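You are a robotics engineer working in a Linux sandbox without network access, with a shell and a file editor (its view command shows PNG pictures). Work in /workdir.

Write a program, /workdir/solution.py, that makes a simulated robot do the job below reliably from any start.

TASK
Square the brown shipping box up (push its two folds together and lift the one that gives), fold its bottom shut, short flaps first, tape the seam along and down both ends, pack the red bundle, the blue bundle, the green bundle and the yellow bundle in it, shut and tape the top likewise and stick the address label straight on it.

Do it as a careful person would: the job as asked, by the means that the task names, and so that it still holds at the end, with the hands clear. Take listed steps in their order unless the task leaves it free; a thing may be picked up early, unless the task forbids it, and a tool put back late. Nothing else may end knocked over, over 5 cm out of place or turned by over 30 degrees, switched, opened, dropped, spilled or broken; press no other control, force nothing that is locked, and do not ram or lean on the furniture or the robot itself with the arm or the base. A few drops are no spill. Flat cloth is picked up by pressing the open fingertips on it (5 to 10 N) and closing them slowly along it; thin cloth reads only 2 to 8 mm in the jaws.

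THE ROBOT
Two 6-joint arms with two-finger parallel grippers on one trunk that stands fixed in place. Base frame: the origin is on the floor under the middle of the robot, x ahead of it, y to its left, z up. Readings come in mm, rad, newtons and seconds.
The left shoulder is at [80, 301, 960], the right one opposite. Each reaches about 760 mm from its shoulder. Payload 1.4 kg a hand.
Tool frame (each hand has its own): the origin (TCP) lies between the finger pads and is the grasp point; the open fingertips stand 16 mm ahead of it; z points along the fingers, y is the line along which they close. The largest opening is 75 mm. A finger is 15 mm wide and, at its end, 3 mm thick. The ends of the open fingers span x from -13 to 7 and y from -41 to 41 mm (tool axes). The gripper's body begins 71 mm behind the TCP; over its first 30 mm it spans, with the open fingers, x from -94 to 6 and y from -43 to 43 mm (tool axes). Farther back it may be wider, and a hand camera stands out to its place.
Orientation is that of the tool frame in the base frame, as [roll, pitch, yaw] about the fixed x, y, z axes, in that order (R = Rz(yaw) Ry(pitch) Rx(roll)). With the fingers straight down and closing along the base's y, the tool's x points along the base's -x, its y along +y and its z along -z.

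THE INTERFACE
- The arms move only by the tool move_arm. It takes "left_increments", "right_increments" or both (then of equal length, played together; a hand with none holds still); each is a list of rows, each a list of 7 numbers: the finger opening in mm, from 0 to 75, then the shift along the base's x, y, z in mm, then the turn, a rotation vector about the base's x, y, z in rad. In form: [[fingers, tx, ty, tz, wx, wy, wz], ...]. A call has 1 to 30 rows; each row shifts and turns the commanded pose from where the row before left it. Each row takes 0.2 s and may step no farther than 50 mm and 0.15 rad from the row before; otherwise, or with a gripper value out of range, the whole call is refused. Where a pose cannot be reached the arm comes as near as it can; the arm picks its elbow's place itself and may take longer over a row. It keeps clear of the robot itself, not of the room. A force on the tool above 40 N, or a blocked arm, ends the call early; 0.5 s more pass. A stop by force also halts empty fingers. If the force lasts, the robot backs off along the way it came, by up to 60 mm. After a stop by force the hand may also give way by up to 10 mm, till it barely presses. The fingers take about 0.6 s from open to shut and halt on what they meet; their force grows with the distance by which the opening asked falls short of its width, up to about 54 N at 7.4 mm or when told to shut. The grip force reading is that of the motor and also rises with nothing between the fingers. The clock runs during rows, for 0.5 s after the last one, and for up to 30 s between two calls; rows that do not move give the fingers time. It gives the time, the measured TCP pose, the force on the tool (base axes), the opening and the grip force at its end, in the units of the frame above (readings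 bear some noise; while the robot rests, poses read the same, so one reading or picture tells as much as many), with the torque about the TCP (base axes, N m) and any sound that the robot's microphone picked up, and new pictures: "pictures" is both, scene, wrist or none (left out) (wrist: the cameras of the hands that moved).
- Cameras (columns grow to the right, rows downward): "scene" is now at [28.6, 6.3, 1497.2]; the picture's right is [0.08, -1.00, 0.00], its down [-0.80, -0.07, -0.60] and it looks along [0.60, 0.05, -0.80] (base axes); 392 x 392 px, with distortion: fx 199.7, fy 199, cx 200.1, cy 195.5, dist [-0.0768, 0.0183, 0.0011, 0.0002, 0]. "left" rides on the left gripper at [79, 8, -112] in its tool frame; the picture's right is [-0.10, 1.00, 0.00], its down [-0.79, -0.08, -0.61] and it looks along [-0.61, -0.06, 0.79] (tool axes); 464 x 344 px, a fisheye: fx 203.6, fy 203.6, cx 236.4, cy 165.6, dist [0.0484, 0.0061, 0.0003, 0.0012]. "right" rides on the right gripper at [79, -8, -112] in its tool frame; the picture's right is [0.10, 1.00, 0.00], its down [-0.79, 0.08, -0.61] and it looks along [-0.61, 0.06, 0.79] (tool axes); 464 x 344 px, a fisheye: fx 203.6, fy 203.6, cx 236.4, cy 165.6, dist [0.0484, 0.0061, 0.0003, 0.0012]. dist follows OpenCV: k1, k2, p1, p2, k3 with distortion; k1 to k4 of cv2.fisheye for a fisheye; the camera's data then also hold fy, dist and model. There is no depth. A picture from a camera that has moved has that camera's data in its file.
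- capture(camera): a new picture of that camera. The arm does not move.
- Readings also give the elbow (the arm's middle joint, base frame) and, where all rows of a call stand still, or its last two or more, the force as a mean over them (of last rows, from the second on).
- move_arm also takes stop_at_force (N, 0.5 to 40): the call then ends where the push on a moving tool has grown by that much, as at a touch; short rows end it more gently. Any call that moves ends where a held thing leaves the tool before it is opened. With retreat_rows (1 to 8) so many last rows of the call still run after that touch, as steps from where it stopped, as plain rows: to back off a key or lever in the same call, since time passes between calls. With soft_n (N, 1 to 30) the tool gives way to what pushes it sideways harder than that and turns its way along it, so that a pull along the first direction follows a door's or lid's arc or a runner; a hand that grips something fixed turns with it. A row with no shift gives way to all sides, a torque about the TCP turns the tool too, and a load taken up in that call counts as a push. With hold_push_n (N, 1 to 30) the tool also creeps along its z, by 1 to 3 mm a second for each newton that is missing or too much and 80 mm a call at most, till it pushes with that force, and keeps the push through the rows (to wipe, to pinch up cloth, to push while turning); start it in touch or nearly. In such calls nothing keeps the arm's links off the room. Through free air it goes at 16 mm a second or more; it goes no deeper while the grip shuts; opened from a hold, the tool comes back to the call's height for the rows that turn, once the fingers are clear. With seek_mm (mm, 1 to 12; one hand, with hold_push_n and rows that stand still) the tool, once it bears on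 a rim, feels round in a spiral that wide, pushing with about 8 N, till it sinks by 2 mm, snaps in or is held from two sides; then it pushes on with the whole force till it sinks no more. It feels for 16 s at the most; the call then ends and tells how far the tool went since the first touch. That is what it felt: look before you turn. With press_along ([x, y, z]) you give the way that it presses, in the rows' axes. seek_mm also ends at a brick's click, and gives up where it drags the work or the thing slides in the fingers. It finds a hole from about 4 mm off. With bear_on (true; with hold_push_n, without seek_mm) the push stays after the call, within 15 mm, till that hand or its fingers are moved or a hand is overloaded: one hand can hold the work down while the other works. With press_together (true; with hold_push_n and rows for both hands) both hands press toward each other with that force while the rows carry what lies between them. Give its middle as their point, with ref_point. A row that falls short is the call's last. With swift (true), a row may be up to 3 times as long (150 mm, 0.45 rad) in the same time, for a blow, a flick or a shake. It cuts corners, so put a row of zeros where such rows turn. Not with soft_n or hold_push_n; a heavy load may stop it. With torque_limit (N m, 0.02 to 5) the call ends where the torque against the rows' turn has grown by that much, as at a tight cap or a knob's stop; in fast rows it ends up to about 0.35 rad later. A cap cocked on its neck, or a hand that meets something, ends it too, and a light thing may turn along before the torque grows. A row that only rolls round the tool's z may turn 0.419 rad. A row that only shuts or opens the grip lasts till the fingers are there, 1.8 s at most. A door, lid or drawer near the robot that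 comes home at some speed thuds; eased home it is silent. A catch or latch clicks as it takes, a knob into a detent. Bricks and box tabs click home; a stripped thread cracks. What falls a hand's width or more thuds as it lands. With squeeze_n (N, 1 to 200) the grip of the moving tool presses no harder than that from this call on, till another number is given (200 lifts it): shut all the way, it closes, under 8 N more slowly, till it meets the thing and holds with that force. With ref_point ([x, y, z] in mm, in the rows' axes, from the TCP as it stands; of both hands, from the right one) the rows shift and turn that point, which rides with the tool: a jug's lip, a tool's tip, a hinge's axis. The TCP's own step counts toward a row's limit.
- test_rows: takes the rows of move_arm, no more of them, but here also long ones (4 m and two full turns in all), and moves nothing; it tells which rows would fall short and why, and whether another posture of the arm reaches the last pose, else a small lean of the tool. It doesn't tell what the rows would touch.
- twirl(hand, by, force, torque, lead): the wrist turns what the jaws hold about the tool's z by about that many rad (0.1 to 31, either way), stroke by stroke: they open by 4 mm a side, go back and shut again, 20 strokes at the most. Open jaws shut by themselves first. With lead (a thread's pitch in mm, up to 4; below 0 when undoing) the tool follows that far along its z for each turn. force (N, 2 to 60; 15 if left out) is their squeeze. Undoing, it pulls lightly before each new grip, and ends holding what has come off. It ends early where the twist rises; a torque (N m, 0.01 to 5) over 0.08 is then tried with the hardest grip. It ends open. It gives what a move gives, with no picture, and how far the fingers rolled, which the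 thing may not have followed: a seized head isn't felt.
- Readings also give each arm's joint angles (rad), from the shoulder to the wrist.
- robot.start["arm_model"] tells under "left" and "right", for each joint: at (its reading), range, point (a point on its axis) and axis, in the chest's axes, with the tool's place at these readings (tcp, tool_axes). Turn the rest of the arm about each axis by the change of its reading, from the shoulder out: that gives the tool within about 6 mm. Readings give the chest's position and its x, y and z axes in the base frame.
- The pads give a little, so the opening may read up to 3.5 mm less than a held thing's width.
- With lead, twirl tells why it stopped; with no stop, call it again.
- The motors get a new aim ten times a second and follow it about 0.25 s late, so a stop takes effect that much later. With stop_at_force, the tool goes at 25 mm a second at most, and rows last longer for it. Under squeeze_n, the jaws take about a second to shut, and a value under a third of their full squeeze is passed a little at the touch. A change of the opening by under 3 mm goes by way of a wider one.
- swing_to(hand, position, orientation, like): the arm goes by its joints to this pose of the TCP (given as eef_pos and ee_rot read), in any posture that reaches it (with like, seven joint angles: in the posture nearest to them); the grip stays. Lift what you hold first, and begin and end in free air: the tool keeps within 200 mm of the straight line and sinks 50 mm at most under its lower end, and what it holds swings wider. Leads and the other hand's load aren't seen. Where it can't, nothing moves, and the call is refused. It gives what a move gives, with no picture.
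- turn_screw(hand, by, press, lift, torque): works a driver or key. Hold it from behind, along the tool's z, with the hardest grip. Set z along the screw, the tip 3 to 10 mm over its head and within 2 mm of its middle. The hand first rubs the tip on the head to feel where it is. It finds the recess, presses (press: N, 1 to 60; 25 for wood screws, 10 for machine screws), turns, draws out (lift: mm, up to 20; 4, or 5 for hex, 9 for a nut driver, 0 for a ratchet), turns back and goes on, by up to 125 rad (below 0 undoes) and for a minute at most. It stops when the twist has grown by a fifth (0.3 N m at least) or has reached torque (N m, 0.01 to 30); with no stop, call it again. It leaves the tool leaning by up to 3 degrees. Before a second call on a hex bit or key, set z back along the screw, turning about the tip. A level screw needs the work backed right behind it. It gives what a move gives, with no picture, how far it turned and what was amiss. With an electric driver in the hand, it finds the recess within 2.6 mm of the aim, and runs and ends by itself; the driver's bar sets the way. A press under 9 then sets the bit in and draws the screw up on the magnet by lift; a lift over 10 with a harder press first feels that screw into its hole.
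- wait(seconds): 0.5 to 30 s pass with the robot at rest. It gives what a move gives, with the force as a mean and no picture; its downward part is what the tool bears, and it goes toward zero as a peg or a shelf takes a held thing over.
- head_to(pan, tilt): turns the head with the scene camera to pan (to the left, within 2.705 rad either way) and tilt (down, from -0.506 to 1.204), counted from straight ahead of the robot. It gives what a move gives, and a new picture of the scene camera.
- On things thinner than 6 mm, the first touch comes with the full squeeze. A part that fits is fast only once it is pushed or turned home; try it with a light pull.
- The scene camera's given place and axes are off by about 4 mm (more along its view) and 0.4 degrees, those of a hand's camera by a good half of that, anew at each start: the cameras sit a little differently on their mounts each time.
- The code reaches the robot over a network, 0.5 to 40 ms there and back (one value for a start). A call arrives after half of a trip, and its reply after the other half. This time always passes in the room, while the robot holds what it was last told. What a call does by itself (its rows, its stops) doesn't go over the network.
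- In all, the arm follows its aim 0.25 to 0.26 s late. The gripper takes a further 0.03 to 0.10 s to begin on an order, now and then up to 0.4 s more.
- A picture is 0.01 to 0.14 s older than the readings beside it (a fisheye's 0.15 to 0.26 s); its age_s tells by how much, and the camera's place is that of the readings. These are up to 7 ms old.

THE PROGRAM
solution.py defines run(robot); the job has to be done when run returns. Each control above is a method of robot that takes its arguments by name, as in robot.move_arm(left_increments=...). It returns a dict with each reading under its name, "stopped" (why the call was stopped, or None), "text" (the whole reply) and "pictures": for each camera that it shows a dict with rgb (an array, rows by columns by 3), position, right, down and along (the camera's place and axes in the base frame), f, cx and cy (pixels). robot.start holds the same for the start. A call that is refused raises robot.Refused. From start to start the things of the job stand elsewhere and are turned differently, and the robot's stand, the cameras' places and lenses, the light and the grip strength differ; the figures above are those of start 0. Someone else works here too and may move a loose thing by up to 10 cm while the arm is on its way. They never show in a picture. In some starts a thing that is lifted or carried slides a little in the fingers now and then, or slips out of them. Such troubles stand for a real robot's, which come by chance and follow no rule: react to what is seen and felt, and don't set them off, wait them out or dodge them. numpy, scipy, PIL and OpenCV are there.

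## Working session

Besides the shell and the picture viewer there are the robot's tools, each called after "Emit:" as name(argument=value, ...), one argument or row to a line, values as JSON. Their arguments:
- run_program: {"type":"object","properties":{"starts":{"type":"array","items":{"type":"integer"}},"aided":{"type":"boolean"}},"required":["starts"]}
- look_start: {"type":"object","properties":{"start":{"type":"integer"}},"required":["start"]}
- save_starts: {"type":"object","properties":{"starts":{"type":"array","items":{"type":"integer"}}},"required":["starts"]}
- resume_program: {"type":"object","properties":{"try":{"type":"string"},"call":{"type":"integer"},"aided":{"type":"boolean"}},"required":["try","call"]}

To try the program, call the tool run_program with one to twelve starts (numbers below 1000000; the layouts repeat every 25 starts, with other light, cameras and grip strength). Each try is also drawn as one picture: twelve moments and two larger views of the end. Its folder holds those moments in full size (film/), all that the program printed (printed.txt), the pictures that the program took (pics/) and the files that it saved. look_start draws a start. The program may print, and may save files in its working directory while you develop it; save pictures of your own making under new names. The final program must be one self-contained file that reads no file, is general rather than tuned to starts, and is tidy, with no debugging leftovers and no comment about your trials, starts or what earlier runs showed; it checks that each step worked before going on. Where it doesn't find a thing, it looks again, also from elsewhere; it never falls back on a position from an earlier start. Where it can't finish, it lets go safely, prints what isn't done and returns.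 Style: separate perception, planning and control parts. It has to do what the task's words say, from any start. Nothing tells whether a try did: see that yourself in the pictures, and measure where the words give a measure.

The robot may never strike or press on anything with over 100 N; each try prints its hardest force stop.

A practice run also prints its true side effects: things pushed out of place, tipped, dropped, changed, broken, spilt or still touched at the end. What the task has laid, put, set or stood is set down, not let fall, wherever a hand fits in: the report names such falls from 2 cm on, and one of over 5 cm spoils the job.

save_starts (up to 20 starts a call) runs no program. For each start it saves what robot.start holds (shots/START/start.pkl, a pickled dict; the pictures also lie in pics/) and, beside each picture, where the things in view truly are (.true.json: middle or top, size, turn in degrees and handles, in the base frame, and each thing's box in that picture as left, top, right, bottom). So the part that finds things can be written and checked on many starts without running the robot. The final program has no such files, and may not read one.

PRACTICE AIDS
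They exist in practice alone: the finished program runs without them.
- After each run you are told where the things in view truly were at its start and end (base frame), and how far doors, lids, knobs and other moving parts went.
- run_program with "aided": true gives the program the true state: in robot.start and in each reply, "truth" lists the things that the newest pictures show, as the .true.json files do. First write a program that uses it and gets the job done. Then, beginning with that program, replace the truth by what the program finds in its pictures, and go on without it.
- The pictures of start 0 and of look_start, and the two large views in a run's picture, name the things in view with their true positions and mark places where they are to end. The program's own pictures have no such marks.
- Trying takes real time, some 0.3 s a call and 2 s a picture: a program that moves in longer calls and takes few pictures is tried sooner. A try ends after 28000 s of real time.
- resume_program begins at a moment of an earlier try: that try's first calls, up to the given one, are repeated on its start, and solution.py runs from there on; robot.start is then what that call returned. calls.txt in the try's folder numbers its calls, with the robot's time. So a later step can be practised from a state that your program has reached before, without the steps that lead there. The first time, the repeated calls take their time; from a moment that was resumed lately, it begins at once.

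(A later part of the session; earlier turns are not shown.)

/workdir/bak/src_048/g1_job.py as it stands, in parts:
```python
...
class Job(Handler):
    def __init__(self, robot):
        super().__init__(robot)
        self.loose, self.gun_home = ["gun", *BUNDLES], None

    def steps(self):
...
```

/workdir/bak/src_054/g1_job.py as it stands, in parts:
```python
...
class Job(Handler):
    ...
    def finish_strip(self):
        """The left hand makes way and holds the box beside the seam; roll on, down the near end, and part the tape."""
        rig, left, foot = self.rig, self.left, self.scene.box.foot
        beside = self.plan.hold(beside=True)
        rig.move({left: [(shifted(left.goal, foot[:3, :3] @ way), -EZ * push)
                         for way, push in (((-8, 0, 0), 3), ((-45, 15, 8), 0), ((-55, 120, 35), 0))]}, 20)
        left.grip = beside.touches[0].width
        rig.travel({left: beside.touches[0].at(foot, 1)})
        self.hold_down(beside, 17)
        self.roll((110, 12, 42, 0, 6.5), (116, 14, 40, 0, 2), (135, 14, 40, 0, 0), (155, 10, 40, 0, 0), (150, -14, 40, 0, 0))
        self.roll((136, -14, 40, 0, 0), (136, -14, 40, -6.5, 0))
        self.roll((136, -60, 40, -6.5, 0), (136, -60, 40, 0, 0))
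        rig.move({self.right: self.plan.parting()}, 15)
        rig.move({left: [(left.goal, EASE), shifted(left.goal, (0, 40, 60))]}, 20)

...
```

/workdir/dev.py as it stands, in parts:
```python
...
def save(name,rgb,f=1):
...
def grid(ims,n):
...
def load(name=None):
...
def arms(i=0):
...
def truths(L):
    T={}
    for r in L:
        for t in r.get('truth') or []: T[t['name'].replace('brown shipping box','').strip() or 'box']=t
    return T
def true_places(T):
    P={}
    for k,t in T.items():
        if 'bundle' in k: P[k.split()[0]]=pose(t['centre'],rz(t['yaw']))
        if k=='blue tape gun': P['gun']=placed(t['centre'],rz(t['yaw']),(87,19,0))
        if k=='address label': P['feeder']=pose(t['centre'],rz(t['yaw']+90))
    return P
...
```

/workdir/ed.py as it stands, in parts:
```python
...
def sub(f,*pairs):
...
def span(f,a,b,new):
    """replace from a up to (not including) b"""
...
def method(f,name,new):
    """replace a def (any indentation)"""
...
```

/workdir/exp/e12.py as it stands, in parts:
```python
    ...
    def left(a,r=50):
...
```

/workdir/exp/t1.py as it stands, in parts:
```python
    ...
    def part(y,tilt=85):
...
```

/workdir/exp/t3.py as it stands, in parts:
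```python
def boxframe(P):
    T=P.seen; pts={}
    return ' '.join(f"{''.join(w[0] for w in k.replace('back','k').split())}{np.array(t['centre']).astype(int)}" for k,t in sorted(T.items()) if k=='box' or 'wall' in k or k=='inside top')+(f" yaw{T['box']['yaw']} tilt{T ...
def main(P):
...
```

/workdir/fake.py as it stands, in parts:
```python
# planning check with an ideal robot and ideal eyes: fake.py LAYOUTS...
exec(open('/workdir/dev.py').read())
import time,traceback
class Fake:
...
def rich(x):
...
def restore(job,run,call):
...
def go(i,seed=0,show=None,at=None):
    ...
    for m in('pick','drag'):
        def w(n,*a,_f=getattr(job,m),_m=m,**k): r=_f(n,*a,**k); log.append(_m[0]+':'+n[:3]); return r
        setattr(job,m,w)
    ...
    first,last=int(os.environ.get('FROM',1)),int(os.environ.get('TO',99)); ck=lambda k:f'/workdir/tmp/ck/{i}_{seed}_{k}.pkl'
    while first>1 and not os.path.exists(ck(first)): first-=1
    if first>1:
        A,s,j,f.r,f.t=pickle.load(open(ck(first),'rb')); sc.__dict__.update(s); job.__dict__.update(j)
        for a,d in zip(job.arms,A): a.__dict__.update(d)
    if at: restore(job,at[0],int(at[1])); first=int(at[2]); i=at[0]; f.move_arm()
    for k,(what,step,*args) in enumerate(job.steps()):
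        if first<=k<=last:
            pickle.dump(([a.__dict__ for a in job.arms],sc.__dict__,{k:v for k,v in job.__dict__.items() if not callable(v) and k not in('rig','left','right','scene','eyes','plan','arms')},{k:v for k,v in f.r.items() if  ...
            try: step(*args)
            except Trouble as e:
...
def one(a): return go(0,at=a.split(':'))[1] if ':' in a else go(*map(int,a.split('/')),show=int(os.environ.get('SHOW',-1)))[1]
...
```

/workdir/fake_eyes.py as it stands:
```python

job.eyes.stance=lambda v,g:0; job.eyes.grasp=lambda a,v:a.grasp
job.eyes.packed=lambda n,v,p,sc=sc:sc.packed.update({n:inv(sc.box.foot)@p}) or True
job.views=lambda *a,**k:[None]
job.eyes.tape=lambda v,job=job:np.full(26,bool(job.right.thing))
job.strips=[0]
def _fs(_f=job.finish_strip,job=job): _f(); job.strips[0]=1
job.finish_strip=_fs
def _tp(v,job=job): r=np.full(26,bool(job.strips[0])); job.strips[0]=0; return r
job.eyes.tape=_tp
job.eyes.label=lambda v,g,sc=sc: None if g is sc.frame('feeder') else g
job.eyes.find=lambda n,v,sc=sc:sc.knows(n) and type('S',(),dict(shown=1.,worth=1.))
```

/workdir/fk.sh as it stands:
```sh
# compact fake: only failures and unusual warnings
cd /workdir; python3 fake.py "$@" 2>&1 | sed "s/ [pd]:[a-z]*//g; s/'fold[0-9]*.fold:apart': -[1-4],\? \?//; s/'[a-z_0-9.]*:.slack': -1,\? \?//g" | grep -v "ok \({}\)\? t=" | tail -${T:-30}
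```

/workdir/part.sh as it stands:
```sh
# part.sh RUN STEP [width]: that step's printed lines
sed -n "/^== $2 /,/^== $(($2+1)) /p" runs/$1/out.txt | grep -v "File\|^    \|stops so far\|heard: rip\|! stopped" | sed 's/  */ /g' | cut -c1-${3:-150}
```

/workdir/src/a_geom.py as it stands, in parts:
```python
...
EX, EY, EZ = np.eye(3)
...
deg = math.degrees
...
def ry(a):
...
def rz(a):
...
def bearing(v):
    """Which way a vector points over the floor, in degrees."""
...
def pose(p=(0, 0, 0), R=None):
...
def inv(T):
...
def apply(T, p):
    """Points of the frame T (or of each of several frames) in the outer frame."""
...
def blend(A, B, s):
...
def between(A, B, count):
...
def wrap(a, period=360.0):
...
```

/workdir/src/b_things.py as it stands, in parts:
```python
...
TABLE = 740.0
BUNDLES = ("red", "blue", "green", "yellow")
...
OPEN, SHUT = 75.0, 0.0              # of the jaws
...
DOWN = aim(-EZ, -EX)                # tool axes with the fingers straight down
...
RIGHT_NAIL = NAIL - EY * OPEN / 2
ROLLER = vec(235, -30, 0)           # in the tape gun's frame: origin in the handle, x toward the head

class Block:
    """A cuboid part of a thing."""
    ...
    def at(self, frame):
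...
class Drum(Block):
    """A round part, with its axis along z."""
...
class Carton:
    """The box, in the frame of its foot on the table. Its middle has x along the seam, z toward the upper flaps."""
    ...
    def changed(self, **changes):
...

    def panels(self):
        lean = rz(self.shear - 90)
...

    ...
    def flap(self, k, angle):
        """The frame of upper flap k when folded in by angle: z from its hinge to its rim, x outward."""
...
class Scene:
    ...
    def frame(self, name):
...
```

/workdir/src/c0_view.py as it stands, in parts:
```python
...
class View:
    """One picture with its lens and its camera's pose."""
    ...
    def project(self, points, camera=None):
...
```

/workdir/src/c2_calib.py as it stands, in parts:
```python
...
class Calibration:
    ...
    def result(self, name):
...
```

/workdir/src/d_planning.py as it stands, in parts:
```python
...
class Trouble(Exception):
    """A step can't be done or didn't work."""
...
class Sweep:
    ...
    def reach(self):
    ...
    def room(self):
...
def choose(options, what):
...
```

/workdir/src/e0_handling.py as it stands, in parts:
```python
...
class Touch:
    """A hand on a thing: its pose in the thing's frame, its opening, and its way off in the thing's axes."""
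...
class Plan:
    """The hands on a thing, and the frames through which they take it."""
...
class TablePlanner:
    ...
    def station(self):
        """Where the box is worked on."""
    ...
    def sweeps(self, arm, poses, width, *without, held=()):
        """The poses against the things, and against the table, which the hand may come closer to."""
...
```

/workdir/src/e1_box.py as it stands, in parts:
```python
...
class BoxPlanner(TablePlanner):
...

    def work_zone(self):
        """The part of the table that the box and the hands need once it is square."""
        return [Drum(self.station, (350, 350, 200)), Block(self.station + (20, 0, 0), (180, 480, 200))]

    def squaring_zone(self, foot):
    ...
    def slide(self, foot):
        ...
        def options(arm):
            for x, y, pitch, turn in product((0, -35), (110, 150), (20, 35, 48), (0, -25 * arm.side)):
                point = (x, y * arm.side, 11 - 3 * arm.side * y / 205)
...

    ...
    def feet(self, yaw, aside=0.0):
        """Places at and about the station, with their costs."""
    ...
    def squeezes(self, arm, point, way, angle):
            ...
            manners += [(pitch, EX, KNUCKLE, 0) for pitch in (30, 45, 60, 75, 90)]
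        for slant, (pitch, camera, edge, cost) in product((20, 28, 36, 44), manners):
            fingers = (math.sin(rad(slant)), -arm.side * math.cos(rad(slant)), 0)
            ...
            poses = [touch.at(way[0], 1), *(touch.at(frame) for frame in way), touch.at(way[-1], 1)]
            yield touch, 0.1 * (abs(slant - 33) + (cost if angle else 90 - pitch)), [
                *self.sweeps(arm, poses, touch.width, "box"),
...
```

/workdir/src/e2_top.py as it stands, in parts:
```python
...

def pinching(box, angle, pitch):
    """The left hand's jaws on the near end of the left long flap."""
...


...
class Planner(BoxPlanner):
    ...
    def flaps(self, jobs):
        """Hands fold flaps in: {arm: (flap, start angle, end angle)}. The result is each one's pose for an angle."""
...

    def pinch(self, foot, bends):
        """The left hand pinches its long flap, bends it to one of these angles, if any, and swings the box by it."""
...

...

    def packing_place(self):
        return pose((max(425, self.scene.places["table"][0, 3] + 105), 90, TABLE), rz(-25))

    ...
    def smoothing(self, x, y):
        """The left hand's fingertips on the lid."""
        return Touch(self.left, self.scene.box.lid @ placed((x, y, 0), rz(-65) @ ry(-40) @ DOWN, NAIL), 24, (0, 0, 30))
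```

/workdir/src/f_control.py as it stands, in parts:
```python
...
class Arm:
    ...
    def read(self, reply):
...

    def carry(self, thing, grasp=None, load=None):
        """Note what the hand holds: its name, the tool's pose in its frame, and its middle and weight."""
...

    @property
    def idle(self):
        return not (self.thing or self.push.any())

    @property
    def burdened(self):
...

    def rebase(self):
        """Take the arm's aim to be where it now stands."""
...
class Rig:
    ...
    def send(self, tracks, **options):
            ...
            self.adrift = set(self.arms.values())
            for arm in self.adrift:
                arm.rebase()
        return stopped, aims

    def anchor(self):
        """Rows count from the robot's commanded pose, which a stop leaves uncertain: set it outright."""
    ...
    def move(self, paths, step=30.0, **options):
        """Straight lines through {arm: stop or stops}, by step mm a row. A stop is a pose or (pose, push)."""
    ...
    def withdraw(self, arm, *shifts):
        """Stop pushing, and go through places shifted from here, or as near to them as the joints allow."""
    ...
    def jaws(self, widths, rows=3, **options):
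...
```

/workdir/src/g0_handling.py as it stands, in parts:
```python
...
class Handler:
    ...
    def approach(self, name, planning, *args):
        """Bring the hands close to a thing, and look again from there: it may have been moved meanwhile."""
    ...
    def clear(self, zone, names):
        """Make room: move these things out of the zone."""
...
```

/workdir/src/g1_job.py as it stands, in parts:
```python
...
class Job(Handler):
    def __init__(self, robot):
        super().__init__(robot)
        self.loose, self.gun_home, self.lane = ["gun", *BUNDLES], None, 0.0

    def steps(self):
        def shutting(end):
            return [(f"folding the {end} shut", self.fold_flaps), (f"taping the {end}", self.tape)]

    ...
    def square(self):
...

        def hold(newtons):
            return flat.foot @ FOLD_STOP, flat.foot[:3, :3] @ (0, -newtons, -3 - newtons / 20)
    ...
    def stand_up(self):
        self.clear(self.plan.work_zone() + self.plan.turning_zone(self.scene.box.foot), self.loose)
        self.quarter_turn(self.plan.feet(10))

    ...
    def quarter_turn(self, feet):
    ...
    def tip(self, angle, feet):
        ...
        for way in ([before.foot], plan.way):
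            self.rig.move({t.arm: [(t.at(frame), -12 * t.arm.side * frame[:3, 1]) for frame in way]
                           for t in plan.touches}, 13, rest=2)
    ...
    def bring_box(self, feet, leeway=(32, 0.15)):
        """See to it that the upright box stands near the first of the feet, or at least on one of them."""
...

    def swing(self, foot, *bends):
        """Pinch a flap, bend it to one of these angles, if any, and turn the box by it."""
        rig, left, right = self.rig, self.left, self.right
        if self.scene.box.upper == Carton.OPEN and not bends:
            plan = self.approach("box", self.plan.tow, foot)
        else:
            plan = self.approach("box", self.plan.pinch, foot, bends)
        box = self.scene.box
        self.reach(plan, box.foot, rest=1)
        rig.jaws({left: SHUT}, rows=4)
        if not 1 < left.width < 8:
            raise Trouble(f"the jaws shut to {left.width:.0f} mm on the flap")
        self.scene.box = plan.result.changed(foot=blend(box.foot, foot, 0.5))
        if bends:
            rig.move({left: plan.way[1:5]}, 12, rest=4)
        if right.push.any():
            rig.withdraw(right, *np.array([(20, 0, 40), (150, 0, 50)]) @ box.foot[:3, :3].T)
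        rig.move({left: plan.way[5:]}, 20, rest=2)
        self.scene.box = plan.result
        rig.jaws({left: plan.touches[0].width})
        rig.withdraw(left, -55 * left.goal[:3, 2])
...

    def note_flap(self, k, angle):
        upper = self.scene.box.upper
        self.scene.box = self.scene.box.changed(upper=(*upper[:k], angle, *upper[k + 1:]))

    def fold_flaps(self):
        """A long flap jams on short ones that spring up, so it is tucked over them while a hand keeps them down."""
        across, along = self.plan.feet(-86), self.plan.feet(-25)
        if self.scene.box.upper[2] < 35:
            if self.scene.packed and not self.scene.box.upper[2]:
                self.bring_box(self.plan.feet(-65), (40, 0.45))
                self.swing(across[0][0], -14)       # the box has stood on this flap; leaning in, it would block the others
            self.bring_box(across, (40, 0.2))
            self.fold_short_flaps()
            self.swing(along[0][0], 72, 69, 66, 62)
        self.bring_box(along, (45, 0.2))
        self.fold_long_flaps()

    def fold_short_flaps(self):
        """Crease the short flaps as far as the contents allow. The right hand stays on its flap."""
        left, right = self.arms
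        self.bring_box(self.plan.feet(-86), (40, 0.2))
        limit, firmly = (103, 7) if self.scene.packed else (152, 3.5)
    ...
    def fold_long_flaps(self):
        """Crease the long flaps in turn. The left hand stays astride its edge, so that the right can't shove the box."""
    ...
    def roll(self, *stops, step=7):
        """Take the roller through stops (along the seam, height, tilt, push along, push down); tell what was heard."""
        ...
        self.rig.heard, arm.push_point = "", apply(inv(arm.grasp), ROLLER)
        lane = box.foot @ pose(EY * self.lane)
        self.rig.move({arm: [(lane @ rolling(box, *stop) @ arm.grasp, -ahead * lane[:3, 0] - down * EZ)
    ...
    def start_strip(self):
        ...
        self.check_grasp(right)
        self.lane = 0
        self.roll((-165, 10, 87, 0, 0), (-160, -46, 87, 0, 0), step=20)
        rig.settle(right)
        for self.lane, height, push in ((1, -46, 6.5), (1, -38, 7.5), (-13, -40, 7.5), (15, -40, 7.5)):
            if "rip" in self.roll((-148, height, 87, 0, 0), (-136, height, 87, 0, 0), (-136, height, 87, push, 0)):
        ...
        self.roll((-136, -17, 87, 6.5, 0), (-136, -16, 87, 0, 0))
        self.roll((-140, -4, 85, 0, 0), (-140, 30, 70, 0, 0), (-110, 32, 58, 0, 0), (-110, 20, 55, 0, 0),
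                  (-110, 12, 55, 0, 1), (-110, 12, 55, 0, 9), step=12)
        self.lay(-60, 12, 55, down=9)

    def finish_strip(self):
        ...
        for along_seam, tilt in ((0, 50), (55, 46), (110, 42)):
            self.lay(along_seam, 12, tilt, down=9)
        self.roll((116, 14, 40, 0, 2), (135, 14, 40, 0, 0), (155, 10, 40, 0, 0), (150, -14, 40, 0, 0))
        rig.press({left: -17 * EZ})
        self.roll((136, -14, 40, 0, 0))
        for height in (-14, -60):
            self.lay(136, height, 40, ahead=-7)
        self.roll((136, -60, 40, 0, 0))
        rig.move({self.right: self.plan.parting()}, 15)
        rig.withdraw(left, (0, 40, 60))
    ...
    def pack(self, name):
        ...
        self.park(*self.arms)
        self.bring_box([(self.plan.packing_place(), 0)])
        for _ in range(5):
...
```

```bash
cd /workdir; python3 trace.py 055_start6 262 276;  echo; python3 trace.py 055_start8 606 625; python3 trace.py 055_start8 722 730; echo; python3 trace.py 055_start8 243 262
```

```text
262 t442 r(603 -49 1068) e(-1 -2 -8) r(-0 1 -0) P(0 0 0) F(2 0 -3) w22 
263 t445 r(579 -33 1077) e(-4 4 0) r(1 1 1) P(-6 3 0) F(7 -1 -2) w22 rip
264 t448 r(582 -37 1109) e(-1 -1 2) r(0 1 -0) P(0 0 0) F(0 -0 -3) w22 rip
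265 t453 r(461 19 1108) e(-3 -0 -7) r(-0 2 -0) P(0 0 -9) F(-1 0 2) w22 rip
266 t456 r(423 35 1108) e(4 -5 -8) r(-1 1 -1) P(0 0 -9) F(2 -0 3) w22 rip
267 t459 l(366 192 984) e(3 2 3) r(0 -1 1) P(0 0 0) F(-2 -1 -2) w75 
268 t461 l(469 98 973) e(2 4 -1) r(1 -0 1) P(0 0 0) F(-6 -0 -2) w45 
269 t464 l(466 97 939) e(-1 3 -6) r(1 1 0) P(0 0 -10) F(1 0 10) w45 
270 t468 r(353 66 1100) e(2 -5 -7) r(-1 1 -1) P(0 0 -9) F(1 -0 2) w22 
271 t470 r(351 67 1100) e(1 -5 -8) r(-1 0 -1) P(0 0 -11) F(-0 -1 4) w22 
272 t471 r(351 66 1098) e(0 -5 -10) r(-1 1 -1) P(0 0 -12) F(0 -2 4) w22 
273 t474 r(293 94 1094) e(3 -5 -6) r(-2 0 -1) P(0 0 -9) F(2 -1 3) w22 snap
274 t477 l(467 95 943) e(-1 1 -2) r(-0 1 -0) P(0 0 0) F(1 0 2) w59 r(292 96 1098) e(1 -3 -3) r(-1 0 -1) P(0 0 0) F(-0 0 -3) w22 
275 t478 l(469 94 1003) e(2 0 -1) r(-1 0 -0) P(0 0 0) F(-1 0 -2) w59 r(291 98 1161) e(0 -1 1) r(0 -0 -0) P(0 0 0) F(1 0 -3) w22 
276 t494 r(424 -374 1006) e(-0 -1 -1) r(-1 -0 0) P(0 0 0) F(0 0 -4) w22 

606 t928 r(575 -36 994) e(-1 4 1) r(0 0 1) P(-6 3 0) F(3 -4 -5) w22 rip
607 t931 r(579 -38 1023) e(2 1 1) r(-0 -0 -0) P(0 0 0) F(-1 -1 -4) w22 rip
608 t936 r(459 19 1024) e(-1 -1 -8) r(-0 1 -0) P(0 0 -9) F(-2 -2 2) w22 rip
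609 t939 r(420 38 1024) e(5 -4 -8) r(-1 1 -1) P(0 0 -9) F(0 -0 2) w22 rip
610 t943 l(367 191 898) e(4 1 1) r(0 -1 1) P(0 0 0) F(-2 0 -2) w75 
611 t945 l(467 92 890) e(3 3 -0) r(1 -0 1) P(0 0 0) F(-4 0 -0) w45 
612 t948 l(463 91 857) e(-0 1 -3) r(-0 0 -0) P(0 0 -10) F(1 0 11) w45 
613 t952 r(353 71 1017) e(4 -5 -7) r(-1 0 -1) P(0 0 -9) F(0 1 2) w22 rip, rip
614 t955 r(293 101 1010) e(4 -5 -6) r(-1 0 -1) P(0 0 -9) F(1 -1 2) w22 rip, rip
615 t958 r(236 132 1003) e(5 -4 -5) r(-1 0 -1) P(0 0 -9) F(2 -2 3) w22 rip, rip
616 t962 r(189 157 977) e(-1 1 -1) r(1 0 0) P(0 0 0) F(0 0 -2) w22 
617 t963 l(462 89 857) e(-1 -1 -4) r(-1 0 -0) P(0 0 -17) F(4 0 18) w45 
618 t965 r(203 151 976) e(0 2 -2) r(-0 0 0) P(0 0 0) F(-0 -0 -4) w22 
619 t967 r(208 148 977) e(6 -2 -1) r(-1 -1 -1) P(6 -3 0) F(-4 2 -3) w22 rip
620 t970 r(208 147 930) e(5 -2 -2) r(-1 -1 -1) P(6 -3 0) F(-4 0 -2) w22 rip, snap, rip
621 t972 l(462 86 859) e(-1 -3 -2) r(-2 0 -0) P(0 0 0) F(-0 1 2) w59 r(204 150 932) e(1 0 -1) r(-0 0 -0) P(0 0 0) F(-1 -1 -4) w22 
622 t974 l(464 87 922) e(0 -2 2) r(-1 0 -0) P(0 0 0) F(0 -0 -2) w59 r(181 120 977) e(2 2 -1) r(1 0 -0) P(0 0 0) F(0 0 -3) w22 
623 t989 r(497 -449 1097) e(-1 -2 -1) r(-1 0 -0) P(0 0 0) F(-0 -1 -4) w22 snap
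624 t994 r(232 -671 828) e(-2 -0 -3) r(0 1 -0) P(0 0 0) F(1 1 -3) w22 
625 t995 r(233 -671 829) e(-1 -0 -2) r(0 0 -0) P(0 0 0) F(0 -1 -4) w22 
722 t1190 l(464 91 858) e(-1 2 -2) r(0 0 -0) P(0 0 -10) F(0 0 10) w45 
723 t1193 r(354 74 1016) e(3 -3 -8) r(-1 0 -1) P(0 0 -9) F(0 0 1) w22 rip, rip
724 t1197 r(296 102 1010) e(5 -5 -7) r(-2 0 -1) P(0 0 -9) F(1 -2 3) w22 rip, rip
725 t1200 r(238 133 1003) e(5 -3 -5) r(-1 0 -1) P(0 0 -9) F(0 -2 3) w22 rip, rip
726 t1204 r(192 158 977) e(-1 1 -1) r(0 0 0) P(0 0 0) F(-0 -0 -3) w22 
727 t1205 l(463 90 857) e(-2 1 -4) r(0 0 -0) P(0 0 -17) F(0 1 16) w45 
728 t1207 r(204 152 974) e(-1 1 -4) r(-0 0 0) P(0 0 0) F(-1 -0 -3) w22 
729 t1209 r(210 149 975) e(5 -2 -3) r(-1 -1 -1) P(6 -3 0) F(-5 2 -4) w22 rip
730 t1212 r(210 149 930) e(5 -2 -2) r(-1 -1 -1) P(6 -3 0) F(-4 0 -3) w22 rip, snap, rip

243 t358 r(609 -50 1073) e(0 -1 -5) r(-0 1 -0) P(0 0 0) F(0 -0 -4) w22 
244 t359 r(610 -51 1075) e(2 -2 -3) r(-0 1 -1) P(0 0 0) F(4 1 -3) w22 
245 t362 r(586 -35 1078) e(-2 3 0) r(0 0 0) P(-6 3 0) F(5 -2 -3) w22 rip
246 t365 r(588 -37 1109) e(1 1 1) r(0 0 -0) P(0 0 0) F(0 0 -4) w22 rip
247 t370 r(467 21 1109) e(-2 1 -8) r(-1 2 -0) P(0 0 -9) F(-0 0 3) w22 rip
248 t373 r(428 39 1108) e(4 -3 -9) r(-1 1 -1) P(0 0 -9) F(-0 -1 2) w22 rip
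249 t376 l(375 189 982) e(3 0 1) r(-0 -1 1) P(0 0 0) F(-4 0 -2) w75 
250 t379 l(475 96 971) e(2 3 -3) r(0 -0 1) P(0 0 0) F(-6 -0 -2) w45 
251 t382 l(474 94 941) e(0 1 -3) r(0 0 -0) P(0 0 -10) F(-1 0 10) w45 
252 t385 r(360 73 1100) e(3 -2 -9) r(-2 1 -1) P(0 0 -9) F(1 1 2) w22 rip, rip
253 t388 r(301 100 1094) e(4 -4 -7) r(-1 1 -1) P(0 0 -9) F(2 -2 3) w22 rip, rip
254 t392 r(243 129 1085) e(5 -4 -8) r(-2 -0 -1) P(0 0 -9) F(1 -2 2) w22 rip
255 t396 r(195 156 1064) e(-2 3 1) r(0 0 -0) P(0 0 0) F(-1 -0 -3) w22 rip
256 t397 l(473 92 940) e(-0 -1 -4) r(-0 0 -0) P(0 0 -17) F(2 -0 19) w45 
257 t399 r(208 150 1061) e(-2 3 -2) r(0 0 0) P(0 0 0) F(-1 -1 -3) w22 
258 t401 r(216 146 1061) e(6 -0 -2) r(-1 -1 -1) P(6 -3 0) F(-4 4 -3) w22 rip
259 t403 r(215 145 1019) e(6 -1 2) r(-1 -1 -1) P(6 -3 0) F(-4 1 -3) w22 rip
260 t405 r(211 148 1017) e(1 1 0) r(0 0 -0) P(0 0 0) F(0 0 -3) w22 
261 t409 r(153 25 1066) e(-0 2 2) r(1 0 -0) P(0 0 0) F(2 1 -2) w22 snap
262 t412 l(485 128 1005) e(4 -4 0) r(-1 -1 0) P(0 0 0) F(-6 0 -1) w45 
```

```bash
cd /workdir; cat > lid.py <<'E'
# lid.py RUN:CALL.. : rectified view of the lid and near wall (true box pose if known) -> tmp/a.png
exec(open('/workdir/dev.py').read())
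from fake import rich
ims=[]
for a in sys.argv[1:]:
    run,n=a.split(':'); r=[r for r in load(run) if r['n']==int(n)][0]; st=rich(pickle.loads(r['state'])); box=st['scene']['box']
    v=View(r['pictures']['scene']); v.pose=v.nominal@st['head']
    s,y=np.meshgrid(np.arange(150,-235,-1.),np.arange(110,-110,-1.),indexing='ij')
    P=np.stack([np.maximum(s,-124),y,np.minimum(0,s+124)],-1); u=v.project(apply(box.foot@box.lid,P.reshape(-1,3))).reshape(*s.shape,2).astype('f')
    im=cv2.remap(r['pictures']['scene']['rgb'],u[...,0],u[...,1],cv2.INTER_CUBIC); cv2.putText(im,a,(2,12),0,.4,(255,255,0)); ims.append(im)
save('a',grid(ims,min(5,len(ims))),1)
E
python3 lid.py 055_start6:238 055_start6:286 055_start6:343 055_start8:633 055_start8:690; python3 - <<'E'
import pickle
L=pickle.load(open('runs/055_start0/log.pkl','rb'))
for r in L[216:225]: print(r['n'],r['call'],r['time'] if 'time' in r else '',r.get('right_grip_width'),r.get('stopped'),r.get('heard'),len(r['kw'].get('right_increments',[])))
E
grep -n "^\s*\[21[5-9]\|^\s*\[22[0-5]" runs/055_start0/out.txt
```

```text
216 move_arm 331.6 22.1 None None 6
217 swing_to 339.6 22.1 None None 0
218 swing_to 340.4 22.1 None None 0
219 move_arm 346.1 0.1 stopped in row 24 (right hand): the held thing left the tool; the commanded pose is now the measured one snap 30
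220 swing_to 346.8 0.1 None None 0
221 swing_to 347.5 0.1 None None 0
222 move_arm 351.5 0.1 None None 0
223 move_arm 354.4 0.1 None None 12
224 capture  None None None 0
50:  [219] STOP stopped in row 24 (right hand): the held thing left the tool; the commanded pose is now the measured one
51:  [219] ! heard: snap
52:  [219] ! stopped in row 24 (right hand): the held thing left the tool; the commanded pose is now the measured one
53:[224] see1 box [432  25] -26 moved10  tilt90
54:[225] tape ######....................
```

View /workdir/tmp/a.png

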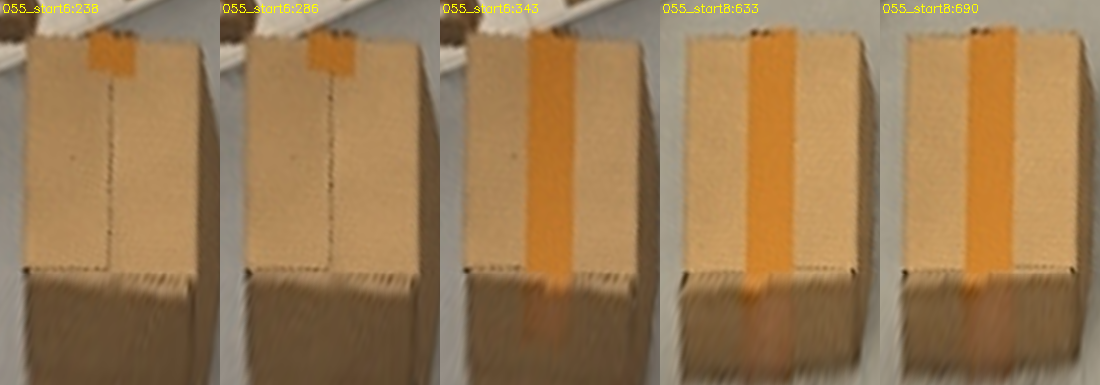

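```bash
cd /workdir; cat > lane.py <<'E'
# lane.py RUN.. : roller's place in the true box frame at each pressing call (model hand), and true offset of gun at the grasp check
exec(open('/workdir/dev.py').read())
import glob
from fake import rich
A=arms(); a=A[1]
for pat in sys.argv[1:]:
  for d in sorted(glob.glob('runs/'+pat+'*')):
    L=pickle.load(open(d+'/log.pkl','rb')); F=None; o=''
    for r in L:
        if not r.get('state'): continue
        st=pickle.loads(r['state'])
        if st['right']['thing']!='gun' and not o and r['call']!='capture': continue
        if not st['scene']['box']: continue
        foot=st['scene']['box']['foot']; T={t['name'].replace('brown shipping box','').strip():t for t in r.get('truth') or []}
        if 'inside top' in T and '' in T: F=pose((*T['inside top']['centre'][:2],740),rz(wrap(T['']['yaw'],180)))
        a.__dict__.update({k:v for k,v in st['right'].items() if k!='held'})
        if a.thing!='gun':
            if 'r' in o or 's' in o: print(d[5:],o)
            o=''; continue
        G=a.pose@inv(a.grasp)
        if 'blue tape gun' in T and 'right' in r['pictures'] and G[2,3]>800 and F is not None:
            t=T['blue tape gun']; e1=F[:3,1]@(t['centre']-apply(G,(87,19,0))); e0=F[:3,1]@(t['handles'][0]-G[:3,3])
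            o+=f"[{r['n']}] boxerr{apply(inv(F),foot[:3,3])[1]:.0f},{wrap(bearing(foot[:3,0])-bearing(F[:3,0]),180):.0f}d gun{e0:.0f},{e1:.0f} yaw{wrap(t['yaw']-bearing(G[:3,0]),360):.0f} tilt{t['tilt']-deg(math.acos(G[2,2])):.0f}:"
        if r['call']=='move_arm' and np.linalg.norm(a.pushing)>3 and F is not None:
            p=apply(inv(F)@G,ROLLER); w=F[:3,:3].T@G[:3,2]; o+=f" {-p[0]:.0f}/{p[1]:.0f}/{deg(w[2]):.0f}"+''.join(w[0] for w in (r.get('heard') or '-').split())
    if o: print(d[5:],o)
E
python3 lane.py 052 053 055
```

```text
(no output)
```

```bash
cd /workdir; python3 - <<'E'
s=open('lane.py').read()
s=s.replace("if 'inside top' in T and '' in T: F=pose((*T['inside top']['centre'][:2],740),rz(wrap(T['']['yaw'],180)))","if '' in T: F=pose((*T['']['centre'][:2],740),rz(wrap(T['']['yaw'],180)))@pose((0,87,0))")
open('lane.py','w').write(s)
E
python3 lane.py 052 053 055
```

```text
052_start10 [193] boxerr1,0d gun2,-3 yaw-16 tilt-3: -130/-2/-0- -130/-0/-0r -107/-10/1- -66/-14/2- -64/-14/2- -65/-14/2- -65/-14/2- 93/-12/1s 133/-12/1-
052_start10 [249] boxerr1,1d gun-0,1 yaw6 tilt1: -126/-5/-0r -101/-11/1r -60/-14/1r -59/-14/2- -59/-14/1- -58/-13/1- 96/-12/1rrrr 131/-9/0r
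052_start5 [216] boxerr-5,1d gun10,12 yaw9 tilt2: -122/-9/0r -98/-16/1r -56/-22/2r -56/-21/2- -56/-20/2- -56/-20/2- 100/-22/1rrrr 136/-19/1r
052_start5 [533] boxerr-4,1d gun8,10 yaw9 tilt2: -120/-10/0- -118/-10/0- -117/-22/1- -117/-1/1-
052_start5 [573] boxerr-3,-1d gun9,13 yaw12 tilt2: -120/-10/0- -119/-11/0- -119/-23/1- -120/-2/1-
052_start7 [238] boxerr-0,0d gun5,7 yaw5 tilt1: -120/-5/0r -101/-15/2r -57/-18/2r -57/-17/2- -57/-17/2- -57/-17/2- 96/-17/2rrrr 138/-4/0r
053_start0 [179] boxerr-1,1d gun4,2 yaw-8 tilt-1: -126/-2/0r -102/-8/2r -56/-10/2r -56/-9/2- -56/-10/2- -55/-10/2- 101/-8/2rrrr 130/-8/1r
053_start2 [217] boxerr4,-0d gun2,-1 yaw-19 tilt-2: -134/1/1r -112/-1/1r -68/-3/1r -67/-3/1- -68/-2/1- -68/-3/1- 90/-0/1rrrr 126/6/0r
053_start8 [192] boxerr-4,1d gun2,1 yaw-5 tilt-0: -139/0/0r -108/-14/2r -66/-15/2- -66/-15/2- -66/-15/2- -67/-15/2- 87/-15/2s 120/-11/1r
053_start8 [242] boxerr-3,1d gun3,1 yaw-7 tilt-1: -138/2/0r -109/-9/2r -65/-11/2r -65/-11/2- -65/-11/2- -65/-11/2- 90/-13/2rrr 120/-9/1r
053_start8 [292] boxerr-2,-0d gun4,2 yaw-8 tilt-1: -138/-2/0r -112/-10/2r -67/-12/2r -68/-13/2- -67/-12/2- -67/-12/2- 88/-11/2rrrr 119/-7/1r
055_start0 [206] boxerr4,-2d gun2,-1 yaw-13 tilt-2: -130/2/0r -105/-2/1r -65/-5/1r -37/-8/3- -27/-8/3- -32/-18/2-
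055_start6 [214] boxerr-4,0d gun5,1 yaw-14 tilt-2: -126/-1/0r -104/-6/1r -64/-12/1r -65/-12/1- -65/-12/1- -64/-12/1- -6/-12/2- -4/-12/2- -4/-13/2- 49/-11/2s
055_start6 [259] boxerr-2,0d gun6,2 yaw-17 tilt-2: -127/1/-0r -104/-5/1r -66/-10/1r -67/-11/1- -67/-11/1- -67/-11/2- -6/-11/2- -5/-11/1- -4/-12/2- 48/-10/2s
055_start6 [310] boxerr-1,0d gun6,2 yaw-13 tilt-2: -127/-1/0r -107/-6/1r -63/-10/2r -63/-10/2- -63/-10/2- -63/-10/2- -8/-10/2rr 47/-9/2r 101/-9/1rr 132/2/1r 132/2/0r
055_start8 [241] boxerr-2,0d gun3,2 yaw-9 tilt-2: -141/1/-0r -113/-6/1r -73/-8/1r -73/-7/1- -72/-7/1- -72/-8/1- -14/-6/2rr 40/-8/2rr 90/-7/1r 118/-1/0r 118/-2/0r
055_start8 [602] boxerr-4,0d gun5,2 yaw-13 tilt-2: -131/-0/0r -106/-7/1r -65/-10/1r -64/-10/1- -64/-10/1- -64/-10/1- -6/-11/1rr 48/-11/1rr 102/-9/1rr 127/-5/1r 127/-7/1rsr
055_start8 [659] boxerr-3,0d gun4,3 yaw-8 tilt-1: -132/0/0r -106/-9/1r -67/-9/1r -66/-9/1- -66/-10/2- -66/-10/2- -8/-10/2rr 46/-11/2rr 99/-8/1rr 126/-4/1r 126/-5/1rsr
055_start8 [712] boxerr-3,0d gun6,2 yaw-15 tilt-2: -133/-1/-0r -105/-7/1r -66/-11/2r -66/-11/2- -66/-10/2- -66/-10/2- -6/-9/1rr 46/-11/2rr 101/-9/1rr 126/-5/1r 126/-6/1rsr
```

```bash
cd /workdir
grep -c "STOP.*left the tool" runs/04[5-9]*/out.txt runs/05*/out.txt | grep -v ":0"; WHY=1 TO=4 sh fk.sh 055_start3:128:4; sh part.sh 055_start3 4 | head -12; cat > tmp/q.py <<'E'
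exec(open('/workdir/dev.py').read())
import fake
from fake import *
job=fake.Job(Fake()); restore(job,'055_start3',140); S=job.scene; print(S.box.foot[:2,3],S.box.yaw,S.box.upper,job.plan.station,np.degrees(job.left.offsets).round(1))
opts=[]
import builtins
def ch(o,w): return max((min(min(s.reach(),s.room()) for s in sw),-c) for _,c,sw in o)
job.plan.pinch.__func__.__globals__['choose']=ch
b=S.box
for yaw in(-95,-86,-78,-70):
    print(yaw)
    for x in(400,425,450,475,500):
        print('  ',x,*['%4.0f'%(setattr(S,'box',b.changed(foot=pose((x,y,740),rz(yaw)))) or job.plan.pinch(job.plan.feet(-25)[0][0],(62,))[0]) for y in(60,30,0,-30,-60)])
E
python3 tmp/q.py
```

```text
runs/047_start0/out.txt:2
runs/055_start0/out.txt:1
== 4 folding the bottom shut [128] t=214
[129] see1 box [463 29] -102 moved1 err[ 1 -9 2] lw96 tilt90
[130] see1 box [462 28] -102 moved1 err[ 0 -10 2] lw96 tilt90
[133] see1 box [463 28] -102 moved1 err[ 1 -10 2] lw96 tilt90
[142] see1 box [437 26] -88 moved3 err[ 0 -6 0] lw92 tilt90
[143] see1 box [437 26] -87 moved1 err[ 1 -6 1] lw92 tilt90
[145] see1 box [437 25] -87 moved1 err[ 1 -7 1] lw92 tilt90
[151] see1 box [442 26] -91 moved5 err[ 1 -4 0] lb90 lw88 rb108 tilt90
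Trying again: there is no room or reach to turn the box by a flap.
[155] see1 box [441 26] -92 moved1 tilt90
[156] see1 box [443 26] -92 moved2 tilt90
[157] see1 box [442 26] -92 moved1 tilt90
[439.  25.] -86.0 (0, 0, 0, 0) [439.  25. 740.] [ 0.1 -0.3  0.5  0.6 -0.9  1.2]
-95
   400  -44  -22   -1   30   55
   425  -64  -50  -30    8   42
   450  -90  -70  -50  -25   10
   475 -151 -131 -111  -81  -53
   500 -214 -195 -175 -147 -118
-86
   400   18   43   59   70   75
   425    7   36   51   66   75
   450  -10   24   54   59   65
   475  -34    6   43   62   64
   500  -62  -20   19   45   49
-78
   400   42   46   52   61   71
   425   56   60   66   74   75
   450   48   68   75   75   75
   475   52   58   75   75   75
   500   45   60   63   68   71
-70
   400   30   36   44   54   67
   425   43   49   57   66   75
   450   57   62   70   75   75
   475   71   75   75   75   75
   500   75   75   75   75   75
```

```bash
cd /workdir; cat > tmp/q.py <<'E'
exec(open('/workdir/dev.py').read())
import fake
from fake import *
job=fake.Job(Fake()); restore(job,'055_start0',141); S=job.scene
for n in list(S.places):
    if n!='table': del S.places[n]
res=[]
def ch(o,w):
    o=list(o); v=[min(min(s.reach(),s.room()) for s in sw) for _,c,sw in o]; res.append(max(v)); return o[int(np.argmax(v))][0]
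job.plan.pinch.__func__.__globals__['choose']=ch
b=S.box
for yaw in(-90,-84,-78,-72,-66):
    print(yaw)
    for x in(410,440,470,500):
        o=[]
        for y in(45,15,-15,-45):
            S.box=b.changed(foot=pose((x,y,740),rz(yaw))); res.clear(); v=[]
            for lower,lim in((Carton.OPEN,152),(Carton.SHUT,103)):
                S.box=S.box.changed(lower=lower)
                job.plan.pinch(job.plan.feet(-25)[0][0],(69,)); job.plan.flaps({job.left:(1,-8,152),job.right:(0,-8,lim)})
            o.append('/'.join('%3.0f'%v for v in np.minimum(res[:3],res[3:])))
        print('  ',x,*o,sep=' |')
E
python3 tmp/q.py
```

```text
-90
   |410 |  4/ 75/ 75 | 14/ 75/ 75 | 12/ 75/ 75 | 16/ 75/ 75
   |440 |-25/ 75/ 75 |  9/ 75/ 75 | 28/ 75/ 75 | 31/ 75/ 75
   |470 |-45/ 75/ 75 |-25/ 75/ 75 | 25/ 75/ 75 | 44/ 75/ 75
   |500 |-113/ 75/ 75 |-80/ 75/ 75 |-44/ 75/ 75 |-13/ 75/ 75
-84
   |410 | -6/ 75/ 75 | -6/ 75/ 75 | -2/ 75/ 75 |  4/ 75/ 75
   |440 | 13/ 75/ 75 | 12/ 75/ 75 | 14/ 75/ 75 | 19/ 75/ 75
   |470 | 22/ 75/ 75 | 28/ 75/ 75 | 29/ 75/ 75 | 33/ 75/ 75
   |500 | -8/ 75/ 75 | 43/ 75/ 75 | 44/ 75/ 75 | 47/ 75/ 75
-78
   |410 |-25/ 75/ 75 |-21/ 75/ 75 |-13/ 75/ 75 | -5/ 75/ 75
   |440 | -4/ 75/ 75 | -2/ 75/ 75 |  3/ 75/ 75 | 10/ 75/ 75
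   |470 | 13/ 75/ 75 | 14/ 75/ 75 | 18/ 75/ 75 | 24/ 75/ 75
   |500 | 29/ 75/ 75 | 30/ 75/ 75 | 33/ 75/ 75 | 37/ 75/ 75
-72
   |410 |-40/ 75/ 75 |-31/ 75/ 75 |-21/ 75/ 75 | -9/ 75/ 75
   |440 |-18/ 75/ 75 |-12/ 75/ 75 | -5/ 75/ 75 |  5/ 75/ 75
   |470 |  0/ 75/ 75 |  4/ 75/ 75 | 10/ 75/ 75 | 18/ 75/ 75
   |500 | 16/ 75/ 64 | 19/ 75/ 75 | 24/ 75/ 75 | 31/ 75/ 75
-66
   |410 |-50/ 75/ 75 |-37/ 72/ 75 |-22/ 68/ 75 | -8/ 68/ 75
   |440 |-28/ 75/ 75 |-19/ 75/ 75 | -8/ 75/ 75 |  3/ 75/ 75
   |470 | -9/ 75/ 75 | -2/ 75/ 75 |  6/ 75/ 75 | 15/ 75/ 75
   |500 |  7/ 75/ 36 | 12/ 75/ 63 | 19/ 75/ 69 | 27/ 75/ 72
```

```bash
cd /workdir; cat > tmp/e.py <<'E'
exec(open('/workdir/ed.py').read())
method('e2','pinching','''
def pinching(box, k, aside, turn, pitch, angle):
    """The jaws on flap k, that far along it from its middle."""
    return box.flap(k, angle) @ pose((0, aside, 61), rz(turn) @ ry(-pitch) @ DOWN)
''')
span('e2','    def pinch(','    def hold(','''    def swing(self, foot, bends):
        """The left hand pinches a flap and swings the box by it. With bends, it first bends the left long flap to one."""
        box, options = self.scene.box, []
        grips = [(2, 103, -90, pitch, 34, 1.5 * abs(pitch - 66)) for pitch in (66, 56, 74) if box.upper[1]]
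        if not (bends and grips):
            grips += [(k, aside, turn, pitch, 70, 0.2 * pitch + 0.1 * abs(aside) + 3 * k)
                      for k, aside, turn, pitch in product([2] if bends else range(4), (0, 45, -45), (90, -90), (0, 15, 30))
                      if not box.upper[k] and (k > 1 or not aside)]
        for k, *manner, width, cost in grips:
            start, posing = box.upper[k], partial(pinching, box, k, *manner)
            touch = Touch(self.left, posing(start), width, -55 * posing(start)[:3, 2] + EZ * 15 * (width > 50))
            for held in bends or [start]:
                after = box.bent(k, max(0.56 * held, start)).changed(foot=foot)
                way = [*(box.foot @ posing(angle) for angle in np.linspace(start, held, 5)),
                       *(frame @ posing(np.clip(held, 0, 51)) for frame in between(box.foot, foot, 6)),
                       foot @ posing(after.upper[k])]
                way.append(way[-1] @ inv(touch.local) @ touch.at(pose(), 1))
                options.append((Plan([touch], way, after), cost - 2 * abs(held - start),
                                self.sweeps(self.left, [touch.at(box.foot, 1), *way], width, "box")))
        return choose(options, "turn the box by a flap")

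''')
sub('b_','''    def panels(self):''','''    def bent(self, k, angle):
        return self.changed(upper=(*self.upper[:k], angle, *self.upper[k + 1:]))

    def panels(self):''')
method('g1','note_flap','''
    def note_flap(self, k, angle):
        self.scene.box = self.scene.box.bent(k, angle)
''')
method('g1','swing','''
    def swing(self, foot, *bends):
        """Pinch a flap, bend it to one of these angles, if any, and turn the box by it."""
        rig, left, right = self.rig, self.left, self.right
        plan = self.approach("box", self.plan.swing, foot, bends)
        box = self.scene.box
        self.reach(plan, box.foot, rest=1)
        rig.jaws({left: SHUT}, rows=4)
        if not 1 < left.width < 8:
            raise Trouble(f"the jaws shut to {left.width:.0f} mm on the flap")
        self.scene.box = plan.result.changed(foot=blend(box.foot, foot, 0.5))
        if bends:
            rig.move({left: plan.way[1:5]}, 12, rest=6)
        if right.push.any():
            rig.withdraw(right, *np.array([(20, 0, 40), (150, 0, 50)]) @ box.foot[:3, :3].T)
        rig.move({left: plan.way[5:-1]}, 20, rest=2)
        self.scene.box = plan.result
        rig.jaws({left: plan.touches[0].width})
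        rig.move({left: plan.way[-1]}, 20)
''')
method('g1','fold_flaps','''
    def fold_flaps(self):
        """A long flap jams on short ones that spring up, so it is tucked over them while a hand keeps them down."""
        along = self.plan.feet(-25)
        if self.scene.packed and self.scene.box.upper == Carton.OPEN:
            with suppress(NoRoom):      # the box has stood on this flap; leaning in, it would block the short ones
                self.swing(self.scene.box.foot, -14)
        if self.scene.box.upper[2] < 34:
            self.fold_short_flaps()
            self.swing(along[0][0], 72, 69, 66, 62)
        self.bring_box(along, (45, 0.2))
        self.fold_long_flaps()
''')
sub('g1','self.bring_box(self.plan.feet(-86), (40, 0.2))','self.bring_box([(self.plan.folding_place, 0)], (32, 0.1))',
'-12 * t.arm.side * frame[:3, 1]','-7.5 * t.arm.side * frame[:3, 1]',
'self.quarter_turn(self.plan.feet(10))','self.quarter_turn([(self.plan.folding_place @ pose(R=rz(90)), -8), *self.plan.feet(9)])',
'self.bring_box([(self.plan.packing_place(), 0)])','self.bring_box([(self.plan.packing_place, 0)])')
sub('e2','    def packing_place','    @property\n    def packing_place')
sub('e1','product((20, 28, 36, 44), manners)','product((20, 27, GRIPPING), manners)','abs(slant - 33)','abs(slant - 31)',
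'''        return [Drum(self.station, (350, 350, 200)), Block(self.station + (20, 0, 0), (180, 480, 200))]
''','''        return [Drum(self.station, (350, 350, 200)), Block(self.station + (20, 0, 0), (180, 480, 200)),
                Block(self.folding_place, (265, 195, 200))]
''','''    def work_zone(self):''','''    @property
    def folding_place(self):
        return pose((max(self.station[0], 458), -5, TABLE), rz(-81))

    def work_zone(self):''','(20, 35, 48)','(20, 28, GRIPPING)')
sub('b_','ROLLER = vec','GRIPPING = 34                       # degrees; fingertips that lean farther than this on a surface slide over it\nROLLER = vec')
sub('e2','rz(-65) @ ry(-40) @ DOWN','rz(-65) @ ry(-GRIPPING) @ DOWN')
sub('f_','''            for arm in self.adrift:
                arm.rebase()
''','''            for arm in self.adrift:
                if f"({arm.name} hand): the held thing left" in stopped:
                    arm.carry(None)
                arm.rebase()
''')
# steering
sub('g1','self.loose, self.gun_home, self.lane = ["gun", *BUNDLES], None, 0.0','''self.loose, self.gun_home = ["gun", *BUNDLES], None
        self.lane = self.steering = 0.0     # how far left of the seam the roller should run, and how much more it is told''',
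'lane = box.foot @ pose(EY * self.lane)','lane = box.foot @ pose(EY * (self.lane + self.steering))')
method('g1','lay','''
    def lay(self, along_seam, tilt):
        """Roll on along the lid. If the tape isn't heard coming off the roll, press harder and a little to either side."""
        arm, lane = self.right, self.lane
        for self.lane, push in ((lane, 9), (lane + 7, 10), (lane - 7, 11), (lane, 11)):
            heard = self.roll((along_seam, 12, tilt, 0, push))
            if "snap" in heard:
                raise Trouble("the tape parted too early")
            astray = apply(inv(self.scene.box.foot) @ arm.pose @ inv(arm.grasp), ROLLER)[1] - self.lane
            self.steering -= np.clip(0.7 * astray, -5, 5)
            if "rip" in heard:
                return
''')
sub('g1','        self.lane = 0\n','        self.lane = self.steering = 0\n','(-13, -40, 7.5), (15, -40, 7.5)','(-11, -40, 7.5), (13, -40, 7.5)',
'''        self.roll((-140, -4, 85, 0, 0), (-140, 30, 70, 0, 0), (-110, 32, 58, 0, 0), (-110, 20, 55, 0, 0),
                  (-110, 12, 55, 0, 1), (-110, 12, 55, 0, 9), step=12)
        self.lay(-60, 12, 55, down=9)
''','''        self.steering = 7
        self.roll((-140, -4, 85, 0, 0), (-140, 30, 70, 0, 0), (-110, 32, 58, 0, 0), (-110, 20, 55, 0, 0),
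                  (-110, 12, 55, 0, 1), (-110, 12, 55, 0, 9), step=12)
        self.lay(-64, 55)
        self.roll((-68, 12, 55, 0, 3))
''','self.lay(along_seam, 12, tilt, down=9)\n','self.lay(along_seam, tilt)\n        self.steering *= 0.4\n',
'''        self.roll((136, -14, 40, 0, 0))
        for height in (-14, -60):
            self.lay(136, height, 40, ahead=-7)
        self.roll((136, -60, 40, 0, 0))
''','''        heard = self.roll((136, -14, 40, 0, 0), (136, -14, 40, -7, 0))
        for self.lane, push in ((self.lane, 7), (self.lane + 8, 8.5), (self.lane - 8, 8.5)):
            if "rip" in self.roll((136, -56, 40, -push, 0)):
                break
        else:
            raise Trouble("the tape doesn't stick to the box's near end")
        self.roll((136, -56, 40, 0, 0))
''','        heard = self.roll((136, -14, 40, 0, 0), (136','        self.roll((136, -14, 40, 0, 0), (136')
sub('./fake.py',"log.append(_m[0]+':'+n[:3])","log.append(_m[0]+':'+n[:3] if _m=='pick' or n=='box' else 'RAKE%.0f'%deg(math.acos(-a[0].touches[0].local[2,2])))")
E
python3 tmp/e.py; cat > fkall.sh <<'E'
cd /workdir; (sh fk.sh 0$1 2$1 3$1 4$1 5$1 6$1 7$1 > tmp/fk1.txt & sh fk.sh 1$1 8$1 9$1 10$1 11$1 12$1 13$1 14$1 > tmp/fk2.txt; wait); cat tmp/fk1.txt tmp/fk2.txt
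E
sh fkall.sh
```

```text
0/0 ok RAKE45 RAKE30  t=791 cpu=54
3/0 ok RAKE55 {'stick416.stick:rslack': 0} t=760 cpu=37
4/0 ok RAKE45  t=797 cpu=51
7/0 FAIL 14 sticking the label on: there is no room or reach to turn the box @approach72<tip118<label383 box[435.  25.] -25  t=688 cpu=39
1/0 FAIL 5 taping the bottom: there is no room or reach to take the tape gun @approach72<pick98<take_gun241<tape277 box[485.  25.] -25 {} t=195 cpu=14
8/0 ok RAKE45  t=811 cpu=55
9/0 ok RAKE45 RAKE30 RAKE55  t=799 cpu=52
11/0 ok RAKE30  t=806 cpu=52
13/0 FAIL 14 sticking the label on: there is no room or reach to turn the box @approach72<tip118<label383 box[435.  25.] -25 {} t=707 cpu=42
```

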